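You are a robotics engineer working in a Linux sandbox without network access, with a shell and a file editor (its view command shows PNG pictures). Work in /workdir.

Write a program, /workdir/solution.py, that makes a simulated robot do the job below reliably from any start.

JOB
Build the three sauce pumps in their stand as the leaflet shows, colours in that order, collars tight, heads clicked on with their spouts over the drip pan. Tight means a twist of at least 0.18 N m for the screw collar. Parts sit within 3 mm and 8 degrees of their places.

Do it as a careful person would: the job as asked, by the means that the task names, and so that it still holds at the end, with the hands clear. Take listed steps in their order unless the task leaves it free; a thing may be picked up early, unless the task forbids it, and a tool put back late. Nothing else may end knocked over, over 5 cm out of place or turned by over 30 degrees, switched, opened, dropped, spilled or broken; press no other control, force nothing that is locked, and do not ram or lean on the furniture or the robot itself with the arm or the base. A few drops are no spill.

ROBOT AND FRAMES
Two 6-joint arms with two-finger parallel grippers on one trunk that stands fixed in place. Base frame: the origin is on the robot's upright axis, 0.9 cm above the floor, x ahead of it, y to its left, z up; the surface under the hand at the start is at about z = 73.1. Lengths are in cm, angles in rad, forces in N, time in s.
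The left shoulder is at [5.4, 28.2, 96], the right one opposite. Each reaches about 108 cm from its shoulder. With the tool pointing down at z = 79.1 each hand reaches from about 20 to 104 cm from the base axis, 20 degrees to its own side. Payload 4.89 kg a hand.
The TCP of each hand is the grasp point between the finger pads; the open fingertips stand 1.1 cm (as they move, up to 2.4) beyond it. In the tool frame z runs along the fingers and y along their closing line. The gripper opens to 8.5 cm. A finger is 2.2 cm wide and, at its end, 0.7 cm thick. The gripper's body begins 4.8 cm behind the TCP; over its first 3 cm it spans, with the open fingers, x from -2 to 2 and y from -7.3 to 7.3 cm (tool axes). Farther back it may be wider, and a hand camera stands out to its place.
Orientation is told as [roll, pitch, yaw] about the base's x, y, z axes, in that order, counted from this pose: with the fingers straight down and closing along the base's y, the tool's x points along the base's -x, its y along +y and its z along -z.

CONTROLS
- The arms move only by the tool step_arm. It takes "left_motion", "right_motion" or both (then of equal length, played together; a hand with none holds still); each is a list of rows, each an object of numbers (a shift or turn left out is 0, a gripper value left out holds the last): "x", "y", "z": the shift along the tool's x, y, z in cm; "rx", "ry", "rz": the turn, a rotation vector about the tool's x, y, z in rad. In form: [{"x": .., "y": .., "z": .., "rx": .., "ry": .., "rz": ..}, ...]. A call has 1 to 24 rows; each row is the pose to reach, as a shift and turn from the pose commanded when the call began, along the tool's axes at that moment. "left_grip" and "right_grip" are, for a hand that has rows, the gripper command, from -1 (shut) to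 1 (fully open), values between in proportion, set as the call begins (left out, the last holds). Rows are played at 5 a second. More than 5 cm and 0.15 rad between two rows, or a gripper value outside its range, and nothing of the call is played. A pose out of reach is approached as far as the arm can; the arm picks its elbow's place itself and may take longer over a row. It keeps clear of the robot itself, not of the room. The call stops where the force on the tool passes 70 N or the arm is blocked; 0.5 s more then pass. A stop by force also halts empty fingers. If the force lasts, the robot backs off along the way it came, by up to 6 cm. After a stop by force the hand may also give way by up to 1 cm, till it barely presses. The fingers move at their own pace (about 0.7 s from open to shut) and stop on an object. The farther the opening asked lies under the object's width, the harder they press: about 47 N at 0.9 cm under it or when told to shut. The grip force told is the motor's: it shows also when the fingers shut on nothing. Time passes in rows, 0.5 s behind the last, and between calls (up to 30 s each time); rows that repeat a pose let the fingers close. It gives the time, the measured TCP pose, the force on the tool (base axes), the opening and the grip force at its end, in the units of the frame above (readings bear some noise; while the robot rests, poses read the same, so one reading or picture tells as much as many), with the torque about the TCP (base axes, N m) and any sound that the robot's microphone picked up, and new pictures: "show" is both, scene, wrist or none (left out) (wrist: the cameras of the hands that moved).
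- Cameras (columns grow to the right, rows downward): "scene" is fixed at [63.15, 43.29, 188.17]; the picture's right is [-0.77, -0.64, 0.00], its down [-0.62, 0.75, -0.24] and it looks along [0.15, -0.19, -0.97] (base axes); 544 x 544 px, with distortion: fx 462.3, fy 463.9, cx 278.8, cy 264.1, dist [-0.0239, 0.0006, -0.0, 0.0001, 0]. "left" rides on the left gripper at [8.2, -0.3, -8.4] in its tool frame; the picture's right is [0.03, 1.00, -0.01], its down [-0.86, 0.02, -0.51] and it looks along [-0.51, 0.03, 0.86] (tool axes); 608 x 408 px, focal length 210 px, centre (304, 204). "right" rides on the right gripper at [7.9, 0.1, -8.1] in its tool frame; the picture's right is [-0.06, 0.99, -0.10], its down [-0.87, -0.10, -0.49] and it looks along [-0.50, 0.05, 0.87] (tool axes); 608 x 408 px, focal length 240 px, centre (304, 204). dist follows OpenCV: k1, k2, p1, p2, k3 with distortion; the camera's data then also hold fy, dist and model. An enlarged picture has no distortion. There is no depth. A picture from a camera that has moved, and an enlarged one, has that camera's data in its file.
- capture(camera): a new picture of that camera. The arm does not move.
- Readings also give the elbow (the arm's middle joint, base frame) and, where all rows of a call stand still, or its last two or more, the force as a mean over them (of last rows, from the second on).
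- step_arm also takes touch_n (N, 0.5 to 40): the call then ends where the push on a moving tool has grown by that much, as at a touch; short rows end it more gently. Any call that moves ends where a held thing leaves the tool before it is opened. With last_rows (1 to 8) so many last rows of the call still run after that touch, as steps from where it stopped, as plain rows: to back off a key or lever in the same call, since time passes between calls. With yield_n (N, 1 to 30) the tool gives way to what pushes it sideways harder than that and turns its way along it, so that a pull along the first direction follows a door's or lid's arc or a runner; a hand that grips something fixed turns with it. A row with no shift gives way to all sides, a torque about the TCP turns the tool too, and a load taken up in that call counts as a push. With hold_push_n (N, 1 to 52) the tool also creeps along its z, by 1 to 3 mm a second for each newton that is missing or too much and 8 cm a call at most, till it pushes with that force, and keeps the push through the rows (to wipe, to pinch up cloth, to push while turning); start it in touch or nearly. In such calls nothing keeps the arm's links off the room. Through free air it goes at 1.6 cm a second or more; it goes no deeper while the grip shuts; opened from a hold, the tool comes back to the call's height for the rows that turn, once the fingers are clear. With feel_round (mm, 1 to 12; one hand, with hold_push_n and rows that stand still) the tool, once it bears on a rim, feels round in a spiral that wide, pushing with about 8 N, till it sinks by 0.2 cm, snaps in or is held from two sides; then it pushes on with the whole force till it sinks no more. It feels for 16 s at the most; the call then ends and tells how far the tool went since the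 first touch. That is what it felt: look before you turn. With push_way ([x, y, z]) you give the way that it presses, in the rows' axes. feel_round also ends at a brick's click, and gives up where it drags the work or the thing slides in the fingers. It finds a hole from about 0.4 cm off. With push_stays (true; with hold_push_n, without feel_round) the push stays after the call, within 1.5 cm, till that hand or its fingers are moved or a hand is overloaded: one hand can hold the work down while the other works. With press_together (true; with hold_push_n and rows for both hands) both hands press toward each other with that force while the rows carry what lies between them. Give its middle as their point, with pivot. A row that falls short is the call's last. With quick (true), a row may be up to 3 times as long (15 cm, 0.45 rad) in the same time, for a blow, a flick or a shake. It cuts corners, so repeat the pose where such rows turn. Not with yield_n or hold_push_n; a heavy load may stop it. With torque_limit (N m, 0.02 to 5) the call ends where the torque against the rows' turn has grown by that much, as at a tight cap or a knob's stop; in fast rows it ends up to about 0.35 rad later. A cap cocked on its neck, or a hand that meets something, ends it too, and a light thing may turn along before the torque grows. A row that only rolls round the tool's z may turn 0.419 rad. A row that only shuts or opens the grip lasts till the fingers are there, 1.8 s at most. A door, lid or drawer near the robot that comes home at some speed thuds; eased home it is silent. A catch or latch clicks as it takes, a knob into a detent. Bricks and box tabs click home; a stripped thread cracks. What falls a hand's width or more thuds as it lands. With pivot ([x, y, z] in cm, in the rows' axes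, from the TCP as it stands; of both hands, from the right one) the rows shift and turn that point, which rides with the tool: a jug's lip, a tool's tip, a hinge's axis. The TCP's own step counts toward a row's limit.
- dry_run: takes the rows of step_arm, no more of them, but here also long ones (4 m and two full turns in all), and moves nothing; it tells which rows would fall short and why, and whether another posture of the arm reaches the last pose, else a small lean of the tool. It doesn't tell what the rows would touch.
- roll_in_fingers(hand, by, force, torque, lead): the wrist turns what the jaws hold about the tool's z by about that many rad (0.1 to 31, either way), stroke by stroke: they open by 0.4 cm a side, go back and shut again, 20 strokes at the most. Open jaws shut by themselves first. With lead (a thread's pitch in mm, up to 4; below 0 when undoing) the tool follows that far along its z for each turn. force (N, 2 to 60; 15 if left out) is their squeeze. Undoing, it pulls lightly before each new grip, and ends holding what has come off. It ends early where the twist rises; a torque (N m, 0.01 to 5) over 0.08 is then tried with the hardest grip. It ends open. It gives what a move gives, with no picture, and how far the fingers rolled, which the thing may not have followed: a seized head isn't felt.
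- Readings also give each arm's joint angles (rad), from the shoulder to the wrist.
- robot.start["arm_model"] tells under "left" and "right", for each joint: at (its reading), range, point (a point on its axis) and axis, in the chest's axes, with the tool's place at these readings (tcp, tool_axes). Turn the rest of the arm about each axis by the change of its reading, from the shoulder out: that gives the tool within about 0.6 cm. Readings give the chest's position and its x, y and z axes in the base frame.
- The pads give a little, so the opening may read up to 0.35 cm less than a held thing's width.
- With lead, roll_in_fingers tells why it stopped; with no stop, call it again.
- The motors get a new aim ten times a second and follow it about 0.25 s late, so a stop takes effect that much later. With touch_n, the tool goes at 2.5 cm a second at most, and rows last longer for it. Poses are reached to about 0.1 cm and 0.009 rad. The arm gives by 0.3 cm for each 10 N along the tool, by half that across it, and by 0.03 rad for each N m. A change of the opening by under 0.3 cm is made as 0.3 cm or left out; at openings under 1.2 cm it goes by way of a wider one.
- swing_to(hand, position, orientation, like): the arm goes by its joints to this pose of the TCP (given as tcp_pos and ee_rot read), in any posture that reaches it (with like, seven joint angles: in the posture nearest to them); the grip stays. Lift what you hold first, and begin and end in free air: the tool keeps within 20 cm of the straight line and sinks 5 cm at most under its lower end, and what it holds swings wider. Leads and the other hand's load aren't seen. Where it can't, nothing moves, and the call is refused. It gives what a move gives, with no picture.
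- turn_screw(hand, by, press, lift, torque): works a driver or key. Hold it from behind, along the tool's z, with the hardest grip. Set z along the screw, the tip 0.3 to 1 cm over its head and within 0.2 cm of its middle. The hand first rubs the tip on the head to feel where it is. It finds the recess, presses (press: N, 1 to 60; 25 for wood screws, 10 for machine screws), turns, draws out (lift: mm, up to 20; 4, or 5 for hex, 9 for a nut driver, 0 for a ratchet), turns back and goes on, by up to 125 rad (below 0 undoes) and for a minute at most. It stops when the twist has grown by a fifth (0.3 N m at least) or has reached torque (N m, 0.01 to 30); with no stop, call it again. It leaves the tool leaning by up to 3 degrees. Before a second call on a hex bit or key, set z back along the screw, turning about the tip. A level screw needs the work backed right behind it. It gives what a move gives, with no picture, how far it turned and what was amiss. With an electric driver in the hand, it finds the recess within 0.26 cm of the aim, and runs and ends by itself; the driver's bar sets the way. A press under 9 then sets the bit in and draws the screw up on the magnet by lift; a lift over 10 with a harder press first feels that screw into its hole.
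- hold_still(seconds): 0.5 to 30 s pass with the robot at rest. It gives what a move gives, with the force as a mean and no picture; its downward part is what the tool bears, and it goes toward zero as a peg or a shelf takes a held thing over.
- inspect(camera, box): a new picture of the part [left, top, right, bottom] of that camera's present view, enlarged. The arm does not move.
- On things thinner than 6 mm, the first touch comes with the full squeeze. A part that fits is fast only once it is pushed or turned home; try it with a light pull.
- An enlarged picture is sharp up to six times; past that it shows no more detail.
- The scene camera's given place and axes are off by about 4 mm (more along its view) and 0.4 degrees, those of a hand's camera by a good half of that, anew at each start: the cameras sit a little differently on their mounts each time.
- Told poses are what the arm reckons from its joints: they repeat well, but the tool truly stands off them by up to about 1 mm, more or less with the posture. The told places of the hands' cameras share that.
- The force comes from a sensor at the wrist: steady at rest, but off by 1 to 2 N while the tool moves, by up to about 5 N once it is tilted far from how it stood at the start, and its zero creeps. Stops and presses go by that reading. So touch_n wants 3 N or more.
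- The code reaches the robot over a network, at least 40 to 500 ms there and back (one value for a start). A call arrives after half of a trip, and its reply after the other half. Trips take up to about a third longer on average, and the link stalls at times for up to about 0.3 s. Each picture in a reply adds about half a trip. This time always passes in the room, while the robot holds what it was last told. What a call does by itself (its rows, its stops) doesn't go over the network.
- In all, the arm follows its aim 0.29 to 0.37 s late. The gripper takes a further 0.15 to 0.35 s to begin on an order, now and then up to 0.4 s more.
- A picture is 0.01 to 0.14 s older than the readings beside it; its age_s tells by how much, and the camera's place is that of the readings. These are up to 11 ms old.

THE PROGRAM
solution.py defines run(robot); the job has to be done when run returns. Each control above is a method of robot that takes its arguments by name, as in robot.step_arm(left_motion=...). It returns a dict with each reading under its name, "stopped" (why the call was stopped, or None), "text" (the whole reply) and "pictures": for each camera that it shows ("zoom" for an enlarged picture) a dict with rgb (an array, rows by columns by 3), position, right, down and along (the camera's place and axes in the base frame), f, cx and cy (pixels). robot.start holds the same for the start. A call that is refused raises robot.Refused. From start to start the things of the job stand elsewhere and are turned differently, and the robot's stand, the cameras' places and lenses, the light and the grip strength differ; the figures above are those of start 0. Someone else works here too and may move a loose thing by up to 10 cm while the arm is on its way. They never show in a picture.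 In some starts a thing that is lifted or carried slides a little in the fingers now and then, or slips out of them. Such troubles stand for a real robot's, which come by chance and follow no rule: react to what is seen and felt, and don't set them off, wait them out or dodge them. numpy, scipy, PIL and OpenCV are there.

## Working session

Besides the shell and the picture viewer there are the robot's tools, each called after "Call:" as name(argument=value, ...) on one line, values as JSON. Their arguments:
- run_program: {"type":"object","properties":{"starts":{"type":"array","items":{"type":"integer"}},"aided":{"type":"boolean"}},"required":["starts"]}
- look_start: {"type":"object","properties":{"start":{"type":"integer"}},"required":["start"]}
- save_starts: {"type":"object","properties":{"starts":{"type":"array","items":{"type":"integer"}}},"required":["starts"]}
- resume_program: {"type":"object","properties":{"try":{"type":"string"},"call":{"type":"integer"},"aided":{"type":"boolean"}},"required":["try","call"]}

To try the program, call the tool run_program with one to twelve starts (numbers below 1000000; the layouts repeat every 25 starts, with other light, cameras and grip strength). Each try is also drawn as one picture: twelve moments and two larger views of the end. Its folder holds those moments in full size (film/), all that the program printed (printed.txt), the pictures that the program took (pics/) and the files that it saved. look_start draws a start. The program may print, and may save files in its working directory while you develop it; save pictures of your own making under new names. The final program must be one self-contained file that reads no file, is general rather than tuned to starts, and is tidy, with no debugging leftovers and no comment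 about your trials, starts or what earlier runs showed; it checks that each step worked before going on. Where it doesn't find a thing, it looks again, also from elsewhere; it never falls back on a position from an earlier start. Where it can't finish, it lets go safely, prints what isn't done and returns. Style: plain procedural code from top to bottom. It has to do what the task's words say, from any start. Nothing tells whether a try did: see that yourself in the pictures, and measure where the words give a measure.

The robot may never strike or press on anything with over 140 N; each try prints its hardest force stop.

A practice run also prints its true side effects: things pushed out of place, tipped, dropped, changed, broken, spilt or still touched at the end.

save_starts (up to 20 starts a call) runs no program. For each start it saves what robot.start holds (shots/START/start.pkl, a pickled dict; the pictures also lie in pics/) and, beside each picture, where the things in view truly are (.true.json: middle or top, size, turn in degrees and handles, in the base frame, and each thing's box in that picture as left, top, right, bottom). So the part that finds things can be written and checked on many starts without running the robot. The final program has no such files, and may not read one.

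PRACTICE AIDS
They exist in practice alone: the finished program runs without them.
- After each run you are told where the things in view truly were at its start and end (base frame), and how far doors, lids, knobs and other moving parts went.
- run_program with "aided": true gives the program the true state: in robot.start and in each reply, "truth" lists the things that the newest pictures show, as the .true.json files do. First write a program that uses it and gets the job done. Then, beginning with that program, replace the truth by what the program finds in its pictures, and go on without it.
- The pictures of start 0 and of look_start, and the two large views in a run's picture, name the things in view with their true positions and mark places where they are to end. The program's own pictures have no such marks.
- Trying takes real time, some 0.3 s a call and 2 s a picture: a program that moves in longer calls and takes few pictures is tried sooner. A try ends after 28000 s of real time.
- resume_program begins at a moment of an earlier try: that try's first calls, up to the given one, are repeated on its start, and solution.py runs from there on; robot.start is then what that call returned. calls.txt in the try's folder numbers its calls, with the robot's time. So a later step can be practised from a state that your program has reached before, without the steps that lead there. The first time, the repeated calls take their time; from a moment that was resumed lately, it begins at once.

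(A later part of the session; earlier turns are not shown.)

```bash
cd /workdir && wc -l src/*.py && cat src/00_head.py src/10_frames.py src/25_things.py src/27_pumps.py
```

```text
    20 src/00_head.py
    58 src/10_frames.py
   122 src/20_solids.py
   218 src/25_things.py
    49 src/27_pumps.py
   121 src/30_arms.py
   188 src/40_vision.py
   249 src/45_search.py
   241 src/50_plan.py
   318 src/60_look.py
   179 src/70_carry.py
   295 src/80_job.py
    17 src/x1.py
     4 src/x7.py
     8 src/x8.py
     8 src/x9.py
    91 src/z_log.py
  2186 total
"""Build three sauce pumps in their stand, as the leaflet shows.

The hand cameras survey the table, and every thing is found by fitting the edges of its
shape to the pictures. The stand is set where both arms reach it. Each part is then looked
at again, picked up, measured in the fingers, put in under force control and checked.
Lengths are in cm, angles in rad, forces in N. A pose is a 4 x 4 matrix.
"""

import math
from functools import cache
from types import SimpleNamespace

import cv2
import numpy as np
from scipy.spatial import ConvexHull, cKDTree
from scipy.spatial.transform import Rotation


class Mishap(RuntimeError):
    """Something went amiss that another attempt may put right."""


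# ----------------------------------------------------------------------------
# Frames
# ----------------------------------------------------------------------------

def frame(axes, place):
    pose = np.eye(4)
    pose[:3, :3], pose[:3, 3] = axes, place
    return pose


def shift(x=0.0, y=0.0, z=0.0):
    return frame(np.eye(3), (x, y, z))


def spin(x=0.0, y=0.0, z=0.0):
    """The pose that turns by this rotation vector."""
    return frame(cv2.Rodrigues(np.array([x, y, z], float))[0], (0, 0, 0))


def turn_of(pose):
    """The rotation vector of a pose."""
    return Rotation.from_matrix(pose[:3, :3]).as_rotvec()


def yaw_of(pose):
    return math.atan2(pose[1, 0], pose[0, 0])


def inverse(pose):
    return frame(pose[:3, :3].T, -pose[:3, :3].T @ pose[:3, 3])


def apply(pose, points):
    return np.asarray(points, float) @ pose[:3, :3].T + pose[:3, 3]


def length(vector):
    return float(np.linalg.norm(vector))


def unit(vectors):
    return vectors / (np.linalg.norm(vectors, axis=-1, keepdims=True) + 1e-12)


def apart(one, two):
    """The distance and the angle between two poses."""
    return length(one[:3, 3] - two[:3, 3]), length(turn_of(inverse(one) @ two))


def turns(count):
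    """So many even turns about z."""
    return np.array([spin(z=math.tau * k / count) for k in range(count)])


UP = np.array([0.0, 0.0, 1.0])
DOWN = spin(y=math.pi)


# ----------------------------------------------------------------------------
# The things, at their design size; the true scale is measured on the stand
# ----------------------------------------------------------------------------

SIGNS = (-1, 1)
POCKETS = (-8.0, 0.0, 8.0)
RACK_HOLES = (-5.5, 0.0, 5.5)
SLOTS = (-3.5, 0.0, 3.5)
SHEET = shift(z=0.5) @ spin(x=math.pi / 3)


def stand_shape():
    """x runs to the right as seen from the tray, y from the tray to the pockets."""
    solids = [box(-12.5, 12.5, -7.6, 7.6, 0, 0.5), box(-12.5, 12.5, -7.6, -7.27, 0.5, 1.55),
              box(-12.5, 12.5, -1.65, -1.3, 0.5, 1.55)]
    wall = ((3.4, 0.5), (3.4, 5.0), (3.1, 5.0), (2.8, 4.2), (2.8, 0.5))
    divider = ((2.78, 0.5), (2.78, 4.2), (3.1, 5.0), (4.9, 5.0), (5.22, 4.2), (5.22, 0.5))
    end = ((10.78, 0.5), (10.78, 4.2), (11.1, 5.0), (12.5, 5.0), (12.5, 0.5))
    lip = ((-0.28, 0.5), (-0.28, 3.7), (-0.51, 4.2), (-0.56, 4.2), (-0.56, 0.5))
    for sign in SIGNS:
        solids.append([(x, 3.55 + sign * y, z) for x in (-12.5, 12.5) for y, z in wall])
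        solids += [[(sign * x, y, z) for y in (0.75, 6.35) for x, z in profile]
                   for profile in (divider, end)]
        solids.append(box(sign * 12.1, sign * 12.5, -7.27, -1.65, 0.5, 1.55))
        for middle in POCKETS:
            solids.append(box(middle + sign * 3.1, middle + sign * 3.4, -0.28, 0.15, 0.5, 4.2))
            solids.append([(middle + sign * x, y, z) for x in (2.6, 3.4) for y, z in lip])
    solids += [box(middle - 3.1, middle + 3.1, -0.28, 0.15, 0.5, 2.7) for middle in POCKETS]
    return make_shape(solids, spacing=0.35)


def plate_shape():
    return make_shape([box(-3, 3, -0.15, 0.15, 0, 4.2)], spacing=0.15)


def plates_shape():
    """What shows of the three name plates in their block."""
    return make_shape([box(-3, 3, y - 0.15, y + 0.15, 1.75, 4.75) for y in sorted(SLOTS, key=abs)])


def pan_shape():
    return make_shape([rounded(11.92, 2.62, 0.45, (0.2, 0), (0, 0.2), (0, 2.0))], spacing=0.35)


def bottle_shape():
    body = rounded(2.69, 2.69, 0.63, (0.61, 0), (0.32, 0.09), (0.09, 0.35), (0, 0.7),
                   (0, 8.84), (0.05, 9.08), (0.18, 9.29), (0.38, 9.42), (0.61, 9.47))
    neck = lathe((1.57, 9.47), (1.57, 11.0), (1.47, 11.1))
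    return make_shape([body, neck], [(ring(1.14, 11.1), UP)])


def barrel_shape():
    return make_shape([lathe((0.375, 5.56), (1.05, 6.8), (1.05, 9.55)),
                       lathe((0.375, 0), (0.375, 5.56)), lathe((1.56, 9.55), (1.56, 9.9)),
                       lathe((1.05, 9.9), (1.05, 11.1))], [(ring(0.78, 11.1), UP)])


def seal_shape():
    """The black lower end of a plunger."""
    return make_shape([lathe((0.72, 0), (0.72, 1.93))])


def plunger_shape():
    return make_shape([lathe((0.6, 1.93), (0.6, 7.35), (0.48, 7.5))] + seal_shape().solids,
                      [(ring(0.72, 1.93)[k:k + 2], ring(1, 0)[k]) for k in range(32)], spacing=0.15)


def collar_shape():
    return make_shape([lathe((2.08, 0), (2.08, 1.77), (1.48, 2.05)),
                       lathe((1.48, 2.05), (1.48, 3.0), (1.38, 3.1))], [(ring(0.65, 3.1), UP)])


def head_shape():
    """The spout points along -y."""
    return make_shape([lathe((1.48, 1.04), (1.59, 2.43), (0.95, 2.6), (0.1, 2.7)),
                       lathe((1.48, 0), (1.48, 1.04)), rod((0, -1, 1.74), (0, -6.52, 1.74), 0.43),
                       rod((0, -6.52, 1.74), (0, -7.36, 0.64), 0.4)])


def rack_shape():
    """The plungers stand along x; the tall bridge lies toward +y."""
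    solids = [box(-9, 9, -2.27, 8.5, 0, 0.5), box(-9, 9, -2, 2, 0.5, 3),
              box(-9, 9, 3.5, 8.5, 9.7, 10.2)]
    solids += [box(sign * 9, sign * 8.3, 3.5, 8.5, 0.5, 9.7) for sign in SIGNS]
    holes = [(ring(radius, z, x, y, 16), UP)
             for x in RACK_HOLES for radius, y, z in ((0.825, 0, 3), (1.2, 6, 10.2))]
    return make_shape(solids, holes, spacing=0.4)


def block_shape():
    """The slotted block in which the name plates stand."""
    teeth = [box(-2.48, 2.48, sign * near, sign * far, 0.55, 1.75)
             for sign in SIGNS for near, far in ((0.2, 3.3), (3.7, 5.45))]
    return make_shape([box(-2.48, 2.48, -5.45, 5.45, 0, 0.55)] + teeth)


def leaflet_shape():
    """A board that leans back toward +y, with the lines between its panels."""
    lines = [((x, 0.8, 0), (x, 27.5, 0)) for x in np.linspace(-20.5, 20.5, 6)]
    lines += [((-20.5, y, 0), (20.5, y, 0)) for y in (0.8, 14.15, 27.5)]
    return make_shape([apply(SHEET, box(-21.5, 21.5, 0, 30.7, -0.1, 0))],
                      [(apply(SHEET, line), SHEET[:3, 2]) for line in lines], spacing=0.8)


def pads_shape(opening):
    """The two finger pads, in the tool frame."""
    tip, half = fingertip(opening), opening / 2
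    profile = [(1.1, tip - 3.74)] + [(0.6 + 0.5 * math.cos(a), tip - 0.5 + 0.5 * math.sin(a))
                                     for a in np.linspace(0, math.pi / 2, 6)]
    return make_shape([[(side * x, sign * y, z) for side in SIGNS for x, z in profile
                        for y in (half, half + 0.665)] for sign in SIGNS],
                      [([(1.1, sign * (half + 0.15), tip - back) for back in (0.5, 3.74)],
                        (1, 0, 0)) for sign in SIGNS], spacing=0.15)


# For each kind: its shape, its tint, how many turns about z look alike (0: any), and the ways
# it rests on the table, as (tilt about x, turn about its own z), the steadiest first.
STANDING, LYING, UPSIDE_DOWN = (0, 0), (math.pi / 2, 0), (math.pi, 0)
KINDS = {
    "pan": (pan_shape, "black", 2, [STANDING]),
    "stand": (stand_shape, "grey", 1, [STANDING]),
    "leaflet": (leaflet_shape, "white", 1, [STANDING]),
    "rack": (rack_shape, "grey", 1, [STANDING]),
    "bottle": (bottle_shape, "vivid", 4, [STANDING, LYING]),
    "plate": (plate_shape, "vivid", 2, [LYING, STANDING, (math.pi / 2, math.pi / 2)]),
    "plates": (plates_shape, "vivid", 2, [STANDING]),
    "block": (block_shape, "any", 2, [STANDING]),
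    "head": (head_shape, "vivid", 1, [STANDING, (1.53, 1.42), (1.53, -1.42), (3.05, 0), (-1.25, 0)]),
    "collar": (collar_shape, "black", 0, [STANDING, LYING, UPSIDE_DOWN]),
    "barrel": (barrel_shape, "grey", 0, [(1.455, 0)]),
    "plunger": (plunger_shape, "grey", 0, [(1.59, 0)]),
    "seal": (seal_shape, "black", 0, []),
}


@cache
def design(kind):
    return KINDS[kind][0]()


def new_thing(world, kind, pose, hue=None):
    return SimpleNamespace(kind=kind, shape=sized(design(kind), world.scale), tint=KINDS[kind][1],
                           pose=pose, parts=[], hue=hue, colour=None, pump=None, fast=False,
                           home=None, misses=[])


def place(thing, pose):
    """Give a thing a new pose; the parts that it holds go along."""
    for part in thing.parts:
        place(part, pose @ inverse(thing.pose) @ part.pose)
    thing.pose = pose


def family(thing):
    """A thing with all that it holds."""
    return [thing] + [member for part in thing.parts for member in family(part)] if thing else []


def twin(thing):
    """A copy of a thing and its parts, to try poses with."""
    return SimpleNamespace(**{**vars(thing), "parts": [twin(part) for part in thing.parts]})


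def detach(world, part):
    for thing in world.things:
        thing.parts = without(thing.parts, part)


def middle_of(thing):
    return apply(thing.pose, thing.shape.middle)


def lowest(thing, pose):
    """The height of a thing's underside in a pose."""
    return min(pose[2, 3], apply(pose, thing.shape.corners)[:, 2].min())


def rests_of(world, thing):
    """The poses in which a thing rests on the table with its middle over the origin."""
    poses = [spin(x=tilt) @ spin(z=turn) @ shift(*-thing.shape.middle)
             for tilt, turn in KINDS[thing.kind][3]]
    return np.array([shift(z=world.table - lowest(thing, pose)) @ pose for pose in poses])


def settle(world, thing):
    """If a thing's pose is nearly one of rest on the table, make it that exactly."""
    ups = (rests_of(world, thing)[:, None] @ turns(KINDS[thing.kind][2] or 360))[..., 2, :3]
    ups = ups.reshape(-1, 3) @ thing.pose[:3, :3].T
    up, middle = ups[ups[:, 2].argmax()], shift(*middle_of(thing))
    pose = middle @ spin(*np.cross(up, UP)) @ inverse(middle) @ thing.pose
    if up[2] > 0.997 and abs(lowest(thing, pose) - world.table) < 0.25:
        place(thing, shift(z=world.table - lowest(thing, pose)) @ pose)


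def keep_level(thing, before):
    """Give a thing the height and the slant that it had before, at its new place and turn."""
    middle = apply(before, thing.shape.middle)
    place(thing, shift(*middle_of(thing)[:2], middle[2]) @ spin(z=yaw_of(thing.pose @ inverse(before)))
          @ shift(*-middle) @ before)


def all_of(world, kind):
    return [thing for thing in world.things if thing.kind == kind]


def stand_of(world):
    return all_of(world, "stand")[0]


def among(world, things):
    """The world as it would be with only these things."""
    return SimpleNamespace(**{**vars(world), "things": things})


def without(things, *left_out):
    return [thing for thing in things if all(thing is not other for other in left_out)]


# ----------------------------------------------------------------------------
# Where the parts belong
# ----------------------------------------------------------------------------

# The leaflet's steps in their order: each kind's place in the stand (y, z), how far above that it
# first meets its counterpart, what it is lined up with, and the pushes that may take it home.
STEPS = {
    "plate": (-0.08, 2.52, 1.68, "stand", (5,)),
    "pan": (-4.46, 0.72, 0.85, "stand", (5,)),
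    "bottle": (3.55, 0.74, 4.26, "stand", (8,)),
    "barrel": (3.55, 2.27, 9.55, "bottle", (8, 16)),
    "plunger": (3.55, 9.95, 3.42, "barrel", (20, 30, 40, 50)),
    "collar": (3.55, 10.7, 6.75, "barrel", (8,)),
    "head": (3.55, 16.18, 1.27, "collar", (14, 20, 26, 33, 41, 50)),
}
THREAD = 0.96
TWIST = 0.3


def holder_of(world, part):
    return next(thing for thing in all_of(world, STEPS[part.kind][3])
                if thing.kind == "stand" or thing.pump == part.pump)


def place_of(world, part, near=None):
    """Where a part belongs; of the turns that look alike, the one nearest to a pose."""
    y, z = STEPS[part.kind][:2]
    pose = stand_of(world).pose @ shift(*np.multiply((POCKETS[part.pump], y, z), world.scale))
    if holder_of(world, part).kind != "stand":
        pose[:2, 3] = holder_of(world, part).pose[:2, 3]
    order = KINDS[part.kind][2] or 360
    turn = yaw_of(inverse(pose) @ (part.pose if near is None else near))
    return pose @ spin(z=round(turn * order / math.tau) * math.tau / order)


def height_of(world, part):
    """How high a part is above its place."""
    return part.pose[2, 3] - place_of(world, part)[2, 3]


def nooks(world, part):
    """The poses in which a part may have dropped into any of the pumps."""
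    if part.pump is None:
        return []
    y, z, depth = STEPS[part.kind][:3]
    return [stand_of(world).pose @ shift(*np.multiply((x, y, z + rise), world.scale))
            for x in POCKETS for rise in (0, THREAD, depth - 0.2)]
```

```bash
cd /workdir && cat src/70_carry.py src/80_job.py
```

```text
# ----------------------------------------------------------------------------
# Picking up and putting down
# ----------------------------------------------------------------------------

EXTRA_MOVE = 4.0
ATTEMPTS = 12


def alike_poses(thing, pose):
    return pose @ turns(KINDS[thing.kind][2] or 24)


def cheapest(costs):
    return np.unravel_index(costs.argmin(), costs.shape)


def plan_move(world, thing, goals, goal_costs=0.0):
    """The hand and grip that bring a thing to a goal, or to a stop from which that can be done.

    It tries the direct way, then stops on the table, and then stops that turn the thing over.
    """
    every = grips_of(thing)
    tree = obstacles(without(world.things, *family(thing)))
    takes = grip_costs(world, every, [thing.pose], tree)
    for miss in thing.misses:
        takes += [1.5 * (np.abs(grip.pose - miss).max() < 0.6) for grip in every]
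    useful = np.array([grip.cost < MAKESHIFT for grip in every])
    leaves = np.full((len(goals), *takes.shape[1:]), np.inf)
    leaves[..., useful] = grip_costs(world, grips_of(thing, MAKESHIFT), goals, tree) + goal_costs
    least = takes.min() + leaves.min(initial=np.inf)
    useful[np.argsort(takes[0].min(axis=0))[:40]] = True
    for rests in (0, 1, 5) if np.isfinite(least) else ():
        useful |= (rests > 1) & (np.random.default_rng(0).random(len(every)) * len(every) < 700)
        grips = [grip for grip, kept in zip(every, useful) if kept]
        poses, onward = goals, leaves[..., useful]
        if rests:
            stops, stop_costs = free_poses(world, thing, rests=rests)
            at_stops = grip_costs(world, grips, stops, tree)
            poses = np.concatenate([goals, stops])
            for _ in range(3):
                beyond = (at_stops + onward.min(axis=0)).min(axis=(1, 2), keepdims=True)
                onward = np.concatenate([onward[:len(goals)],
                                         at_stops + stop_costs + EXTRA_MOVE + beyond])
        costs = takes[..., useful] + onward
        if costs.min() < (np.inf if rests else least + EXTRA_MOVE):
            pose, hand, grip = cheapest(costs)
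            return SimpleNamespace(hand=world.hands[hand], grip=grips[grip], goal=poses[pose],
                                   final=pose < len(goals))
    return None


def grasp(world, hand, thing, grip):
    """Look at a thing once more and shut the fingers on it."""
    take_turn(world, hand)
    above = thing.pose @ grip.pose @ shift(z=-APPROACH)
    room = clearance(world, obstacles(world.things), hand, above[None], gripper_balls(OPEN))
    travel(world, hand, above, OPEN if np.min(room) > 0.5 else grip.opening)
    if not still_there(world, thing, [snap(hand, apply(thing.pose, thing.shape.corners * 1.2))]):
        raise Mishap(f"the {thing.kind} is not where it was seen")
    tool = thing.pose @ grip.pose
    thing.misses.append(grip.pose)
    set_opening(hand, grip.opening)
    play(hand, between(hand, hand.aim, tool @ shift(z=-4)) + [tool @ shift(z=-0.3), tool, tool],
         touch_n=6)
    if apart(hand.tool, tool)[0] > 0.3:
        raise Mishap(f"the fingers met something on their way to the {thing.kind}")
    set_opening(hand, grip.width - 1.5)
    if abs(hand.opening - grip.width) > 0.35 or hand.opening < 0.1:
        raise Mishap(f"the fingers did not get the {thing.kind}")
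    thing.misses.pop()
    detach(world, thing)
    hand.load, hand.origin = thing, thing.pose
    hand.width, hand.hold = hand.opening, inverse(hand.tool) @ thing.pose


def lift(world, hand):
    """Lift the load, and draw it out from under whatever stands over it."""
    move(hand, shift(z=2.7) @ hand.aim, 0.9)
    points = apply(hand.load.pose, hand.load.shape.skin)
    others = obstacles(without(world.things, *family(hand.load))).data
    roof = cKDTree(others[others[:, 2] > points[:, 2].max(), :2])
    covered = points[roof.query(points[:, :2])[0] < 0.5, :2]
    if len(covered):
        way = unit(hand.tool[:2, 3] - covered.mean(axis=0))
        move(hand, shift(*way * (np.ptp(covered @ way) + 1.5)) @ hand.aim, touch_n=6)


def release(hand):
    """Open the fingers a little and draw them back."""
    hand.load = None
    set_opening(hand, hand.opening + 1.0)
    move(hand, hand.aim @ shift(z=-APPROACH), 1.5)


def hover(world, hand, goal, height, beneath=()):
    """Hold the load over a goal and see how it sits in the fingers; give the picture."""
    load = hand.load
    travel(world, hand, within_reach(hand, shift(z=height) @ goal @ inverse(hand.hold)))
    picture = snap(hand, np.concatenate([apply(load.pose, load.shape.corners), *beneath]))
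    if refit(load, [picture], family(load), IN_FINGERS, hand.tool) < 0.35:
        raise Mishap(f"the {load.kind} is askew in the fingers")
    hand.hold = inverse(hand.tool) @ load.pose
    return picture


def set_down(hand, goal):
    """Lower the load till it bears at a goal, and let go of it."""
    tool = goal @ inverse(hand.hold)
    if move(hand, shift(z=0.8) @ tool, 0.5, touch_n=6):
        move(hand, shift(z=-0.2) @ tool, 0.15, touch_n=5)
    release(hand)


def put_down(world, hand, goal):
    load = hand.load
    lift(world, hand)
    hover(world, hand, goal, 2.5)
    set_down(hand, goal)
    place(load, goal)


def give_up_load(world, hand):
    """After a mishap, put back what the hand still holds, and get the hand clear."""
    try:
        if hand.load:
            travel(world, hand, within_reach(hand, shift(z=3.5) @ hand.origin @ inverse(hand.hold)))
            return set_down(hand, hand.origin)
    except Mishap as mishap:
        print(mishap)
    return release(hand)


def make_room(world, thing, goals, goal_costs):
    """Move the neighbour aside that keeps the hands from a thing or from its goals."""
    ends = np.array([thing.pose, *goals[:1]])[:, :3, 3]
    movable = [other for other in without(world.things, thing)
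               if other.kind in ("pan", "bottle", "barrel", "collar", "head") and other.pump is None]
    movable.sort(key=lambda other: np.linalg.norm(middle_of(other) - ends, axis=1).min()
                 - other.shape.size)
    racks = without(all_of(world, "rack"), thing)
    for gone in [*([other] for other in movable[:4] + racks), movable[:3], movable[:3] + racks]:
        fewer = without(world.things, *sum(map(family, gone), []))
        plan = plan_move(among(world, fewer), thing, goals, goal_costs)
        if plan:
            if gone[0].kind == "rack" and gone[0].home is None:
                gone[0].home = gone[0].pose
            zone = [np.array(ring(radius, 0, x, y))[:, :2]
                    for radius in (1, 3.5, 6) for pose in (thing.pose, plan.goal)
                    for x, y, _ in apply(pose @ plan.grip.pose, np.outer((0, -6, -12, -18), UP))]
            return carry(world, gone[0], *free_poses(world, gone[0], zone))
    raise RuntimeError(f"the {thing.kind} can't be reached")


def advance(world, thing, goals, goal_costs, finish):
    """Make one move with a thing toward its goals, or clear up a mishap; tell whether it is there."""
    plan, origin = plan_move(world, thing, goals, goal_costs), thing.pose
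    if not plan:
        make_room(world, thing, goals, goal_costs)
        return False
    try:
        grasp(world, plan.hand, thing, plan.grip)
        (finish if plan.final else put_down)(world, plan.hand, plan.goal)
        return plan.final
    except Mishap as mishap:
        trouble, *suspects = mishap.args
        print(f"{trouble}; trying again")
        give_up_load(world, plan.hand)
    for suspect in suspects:
        find_again(world, suspect)
    find_again(world, thing, [origin, plan.goal])
    return False


def carry(world, thing, goals, goal_costs=0.0):
    """Put a thing down at one of the goals."""
    if not any(advance(world, thing, goals, goal_costs, put_down) for _ in range(ATTEMPTS)):
        raise RuntimeError(f"the {thing.kind} could not be moved")


# ----------------------------------------------------------------------------
# Building a part in
# ----------------------------------------------------------------------------

def line_up(world, hand, goal):
    """Hold a part over its place and measure both; give the tool's pose with the part home.

    A part that would hide its counterpart from the camera is held a little aside.
    """
    part, holder = hand.load, holder_of(world, hand.load)
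    depth = STEPS[part.kind][2] * world.scale
    for _ in range(3):
        before = goal @ inverse(hand.hold)
        mouth = apply(goal, box(-4, 4, -4, 4, min(depth - 3, 0), depth))
        ahead = unit(before[:2, 0])
        lead = ((before @ hand.mount)[:2, 3] - goal[:2, 3]) @ ahead
        aside = min(0.6 * lead - 4, 0) * ahead * (part.kind in ("collar", "head"))
        picture, known = hover(world, hand, shift(*aside) @ goal, depth + 3, [mouth]), holder.pose
        if refit(holder, [picture], world.things, IN_PLACE) < 0.3:
            place(holder, known)
            raise Mishap(f"the {holder.kind} is not seen under the {part.kind}", stand_of(world))
        keep_level(holder, known)
        goal = place_of(world, part, goal)
        distance, angle = apart(before, goal @ inverse(hand.hold))
        if distance < 0.3 and angle < 0.04:
            break
    return goal @ inverse(hand.hold)


def lower_in(world, hand, tool):
    """Lower a part toward its place till it bears; a plate passes in front of the stand's wall."""
    depth = STEPS[hand.load.kind][2] * world.scale
    ahead = -0.35 * stand_of(world).pose[:3, 1] * (hand.load.kind == "plate")
    path = [hand.aim]
    for offset, step in ((ahead + (depth + 2) * UP, 0.5), (ahead + (depth + 0.35) * UP, 0.4),
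                         ((depth + 0.35) * UP, 0.2), ((depth - 0.4) * UP, 0.1),
                         (0.4 * UP, 0.3), (-0.6 * UP, 0.1)):
        path += between(hand, path[-1], shift(*offset) @ tool, step)
    play(hand, path[1:], touch_n=4)


def push(hand, force, sway=0.0, **feeling):
    """Push the load straight down with a force, going twice round a circle if it is to sway."""
    way = [float(part) for part in -hand.aim[2, :3]]
    circle = [shift(*point) @ hand.aim for point in ring(sway, 0, sides=9) if sway]
    play(hand, 2 * circle + [hand.aim] * (4 if sway else 8), hold_push_n=force, push_way=way, **feeling)


def screw_on(world, hand):
    """Take the collar anew along its axis and turn it till the twist rises."""
    collar, hand.load = hand.load, None
    set_opening(hand, hand.width + 0.8)
    seat = place_of(world, collar)
    tool = frame(np.eye(3), seat[:3, 3]) @ spin(z=yaw_of(hand.tool @ spin(z=math.pi / 2)) - math.pi / 2)
    move(hand, shift(z=height_of(world, collar) + 0.4 + fingertip(hand.width)) @ tool @ DOWN, 0.5)
    for _ in range(3):
        note(hand, hand.robot.roll_in_fingers(hand=hand.name, by=20, force=25, torque=TWIST, lead=3.8))
        hand.aim = hand.tool
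        if "torque asked" in hand.reply["text"]:
            place(collar, seat)
            return True
    return False


def drive_home(world, hand):
    """Push the held part in till it sinks no more or clicks, screw a collar tight, and let go."""
    part, clicks = hand.load, hand.clicks
    if part.kind == "pan":
        push(hand, 4, sway=0.3)
    for force in STEPS[part.kind][4][:1 if part.kind == "head" and part.fast else None]:
        for _ in range(6):
            before = height_of(world, part)
            push(hand, force)
            sinking = -0.5 < height_of(world, part) < before - 0.12
            if hand.clicks > clicks or not sinking:
                break
        if hand.clicks > clicks or (part.kind != "head" and height_of(world, part) < 0.2):
            break
    if part.kind == "collar":
        part.fast = screw_on(world, hand)
    else:
        part.fast = part.fast or part.kind != "head" or hand.clicks > clicks
    release(hand)


def has_entered(world, part):
    """Whether a part stands straight in or on its counterpart."""
    off = inverse(place_of(world, part)) @ part.pose
    return (length(off[:2, 3]) < 0.4 and off[2, 2] > 0.99
            and -0.5 < off[2, 3] < STEPS[part.kind][2] * world.scale - 0.2)


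def put_in(world, hand, goal):
    """Start a part into its counterpart, feeling for the opening if need be, and drive it home."""
    part = hand.load
    depth = STEPS[part.kind][2] * world.scale
    entered = {"pan": depth + 0.4, "plunger": depth - 0.4, "collar": THREAD + 0.5,
               "head": depth - 0.3}.get(part.kind, 0.5)
    if has_entered(world, part):
        straight = shift(z=height_of(world, part)) @ place_of(world, part)
        move(hand, straight @ inverse(hand.hold), touch_n=15)
        return drive_home(world, hand)
    lift(world, hand)
    for attempt in range(3):
        lower_in(world, hand, line_up(world, hand, goal))
        if height_of(world, part) > entered and part.kind != "plate":
            push(hand, min(STEPS[part.kind][4][0], 14))
        if entered < height_of(world, part) < depth + 0.45:
            push(hand, min(STEPS[part.kind][4][0], 14), feel_round=2 + attempt)
        if height_of(world, part) < entered:
            return drive_home(world, hand)
        move(hand, shift(z=depth + 2 - height_of(world, part)) @ hand.aim, 0.5)
    raise Mishap(f"the {part.kind} does not go in")


def can_screw(hand, seats, stretch):
    """Whether a hand can stand straight over these seats of a collar with no more stretch."""
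    return posture(hand, shift(z=9) @ seats @ DOWN).stretch < stretch


def build_in(world, part):
    for _ in range(ATTEMPTS):
        goals = alike_poses(part, place_of(world, part))
        hand_costs = [[0 if part.kind != "collar" or can_screw(hand, goals[0], 80.4) else np.inf]
                      for hand in world.hands]
        if advance(world, part, goals, hand_costs, put_in):
            return
    raise RuntimeError(f"a {part.kind} could not be put in")


def misplaced(world, parts):
    """Look at the stand from several sides; give those of the parts that are not at their places."""
    point = np.mean([apply(place_of(world, part), part.shape.corners.max(axis=0) * UP)
                     for part in parts], axis=0)
    pictures = looks(world, point, 13, slants=(0.6, 0.8))
    wrong = []
    for part in parts:
        detach(world, part)
        last, seat = part.pose, place_of(world, part)
        place(part, seat)
        seen = refit(part, pictures, world.things, SEATED) > (0.3 if part.kind == "plunger" else 0.4)
        off = inverse(seat) @ part.pose
        if seen and length(off[:2, 3]) < 0.4 and abs(off[2, 3]) < 0.23 and length(turn_of(off)) < 0.1:
            keep_level(part, seat)
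            holder_of(world, part).parts.append(part)
        else:
            place(part, part.pose if seen else last)
            wrong.append(part)
    return wrong


# ----------------------------------------------------------------------------
# The job
# ----------------------------------------------------------------------------

def building_site(world):
    """Where the stand should be, so that the fewest things need to be moved twice."""
    stand = stand_of(world)
    sites = np.array([shift(x, y, world.table) @ spin(z=-math.pi / 2)
                      for x in range(60, 90, 2) for y in range(-16, 40, 2)])
    margin = np.array([inside_table(world, apply(site, stand.shape.corners)[:, :2]).min()
                       for site in sites])
    sites, costs = sites[margin > -1], ramp(margin[margin > -1], 5, -1)
    half = stand.shape.corners[:, :2].max(axis=0)
    for number, thing in enumerate(without(world.things, stand)):
        offsets = (footprint(thing) - sites[:, None, :2, 3]) @ sites[:, :2, :2]
        room = (np.abs(offsets) - half).max(axis=2).min(axis=1)
        price = 1 if thing.kind in STEPS and thing.kind not in ("plate", "plunger") else 30
        costs += price * (room < 3) + 0.5 * ramp(room, 9, 3)
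        if thing.kind in STEPS and thing.kind != "barrel":
            pump = world.order.index(thing.colour) if thing.colour else number % 3
            seats = sites @ shift(POCKETS[pump], *STEPS[thing.kind][:2])
            goals = shift(z=STEPS[thing.kind][2] - 3) @ seats[:, None] @ turns(
                KINDS[thing.kind][2] or 4)
            grips = grips_of(thing, MAKESHIFT)
            ways = (grip_costs(world, grips, goals.reshape(-1, 4, 4))
                    + grip_costs(world, grips, [thing.pose])).min(axis=2)
            ways = ways.reshape(len(sites), -1, 2).min(axis=1)
            if thing.kind == "collar":
                able = np.transpose([can_screw(hand, seats, 79) for hand in world.hands])
                ways, costs = np.where(able, ways, np.inf), costs + 100 * ~able.any(axis=1)
            costs += np.minimum(ways.min(axis=1) / EXTRA_MOVE, price) * (room >= 3)
    return sites[np.argmin(costs)]


def set_stand(world):
    """Clear a site that the arms reach, set the stand there and measure it."""
    stand = stand_of(world)
    site = building_site(world)
    ground = footprint(stand, site)
    for thing in without(world.things, stand):
        if cKDTree(ground).query(footprint(thing))[0].min() < 2.5:
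            carry(world, thing, *free_poses(world, thing, [ground]))
    carry(world, stand, site[None])
    for hand in world.hands[::-1]:
        calibrate(world, hand, stand)


def next_part(world, kind, pump):
    """The part of a kind for a pump: that of its colour, or the one that is easiest to take."""
    def difficulty(part):
        tree = obstacles(without(world.things, part))
        return grip_costs(world, grips_of(part, MAKESHIFT), [part.pose], tree).min()

    return min((part for part in all_of(world, kind)
                if part.pump is None and part.colour in (None, world.order[pump])), key=difficulty)


def do_step(world, kind):
    """Build in those parts of a kind that are missing; put right those that don't sit well."""
    for pump in (1,) if kind == "pan" else (0, 1, 2):
        if all(part.pump != pump for part in all_of(world, kind)):
            part = next_part(world, kind, pump)
            part.pump = pump
            build_in(world, part)
    for _ in range(4):
        parts = all_of(world, kind)
        wrong = misplaced(world, parts)
        wrong += [part for part in without(parts, *wrong) if not part.fast]
        if not wrong:
            return
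        print(f"a {kind} is not home; trying again")
        find_again(world, stand_of(world))
        for part in wrong:
            find_again(world, part)
            build_in(world, part)
    raise RuntimeError(f"a {kind} is not home")


def new_world(robot):
    hands = []
    for name, side in (("left", 1), ("right", -1)):
        hand = SimpleNamespace(robot=robot, name=name, side=side, load=None, clicks=0)
        note(hand, robot.start)
        shot = robot.capture(camera=name)["pictures"][name]
        axes = Rotation.from_matrix(np.transpose([shot["right"], shot["down"], shot["along"]]))
        hand.aim = hand.tool
        hand.mount = inverse(hand.tool) @ frame(axes.as_matrix(), shot["position"])
        hand.lens = make_picture(hand, shot)
        hands.append(hand)
    return SimpleNamespace(hands=hands, things=[], table=None, scale=0.96, border=None)


def clear_hands(world):
    """Put down what a hand still holds, and take both hands away from the work."""
    for hand in world.hands:
        if hand.load:
            give_up_load(world, hand)
    for hand in world.hands:
        take_turn(world, hand)


def prepare(world):
    world.things = []
    survey(world)
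    world.border = table_border(world)
    world.order = read_leaflet(world)


def finish_off(world):
    """Put back the rack if it had to be moved, and check once more all parts that show."""
    for rack in all_of(world, "rack"):
        if rack.home is not None:
            carry(world, rack, rack.home[None])
            rack.home = None
    for kind in ("plate", "pan", "head"):
        do_step(world, kind)


def persist(world, action, *details):
    """Do a stage of the job; if it fails, clear the hands and take it up again."""
    for _ in range(3):
        try:
            action(world, *details)
            return True
        except (RuntimeError, world.hands[0].robot.Refused) as trouble:
            print(trouble.args[0])
        if action is not clear_hands:
            persist(world, clear_hands)
    return False


def run(robot):
    world = new_world(robot)
    stages = [("finding the parts", prepare), ("setting up the stand", set_stand)]
    stages += [(f"the step with the {kind}", do_step, kind) for kind in STEPS]
    stages += [("the last check", finish_off), ("clearing the hands", clear_hands)]
    while stages and persist(world, *stages[0][1:]):
        stages.pop(0)
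    if stages:
        print("Not done:", "; ".join(stage[0] for stage in stages))
    else:
        print("The three pumps are built.")
```

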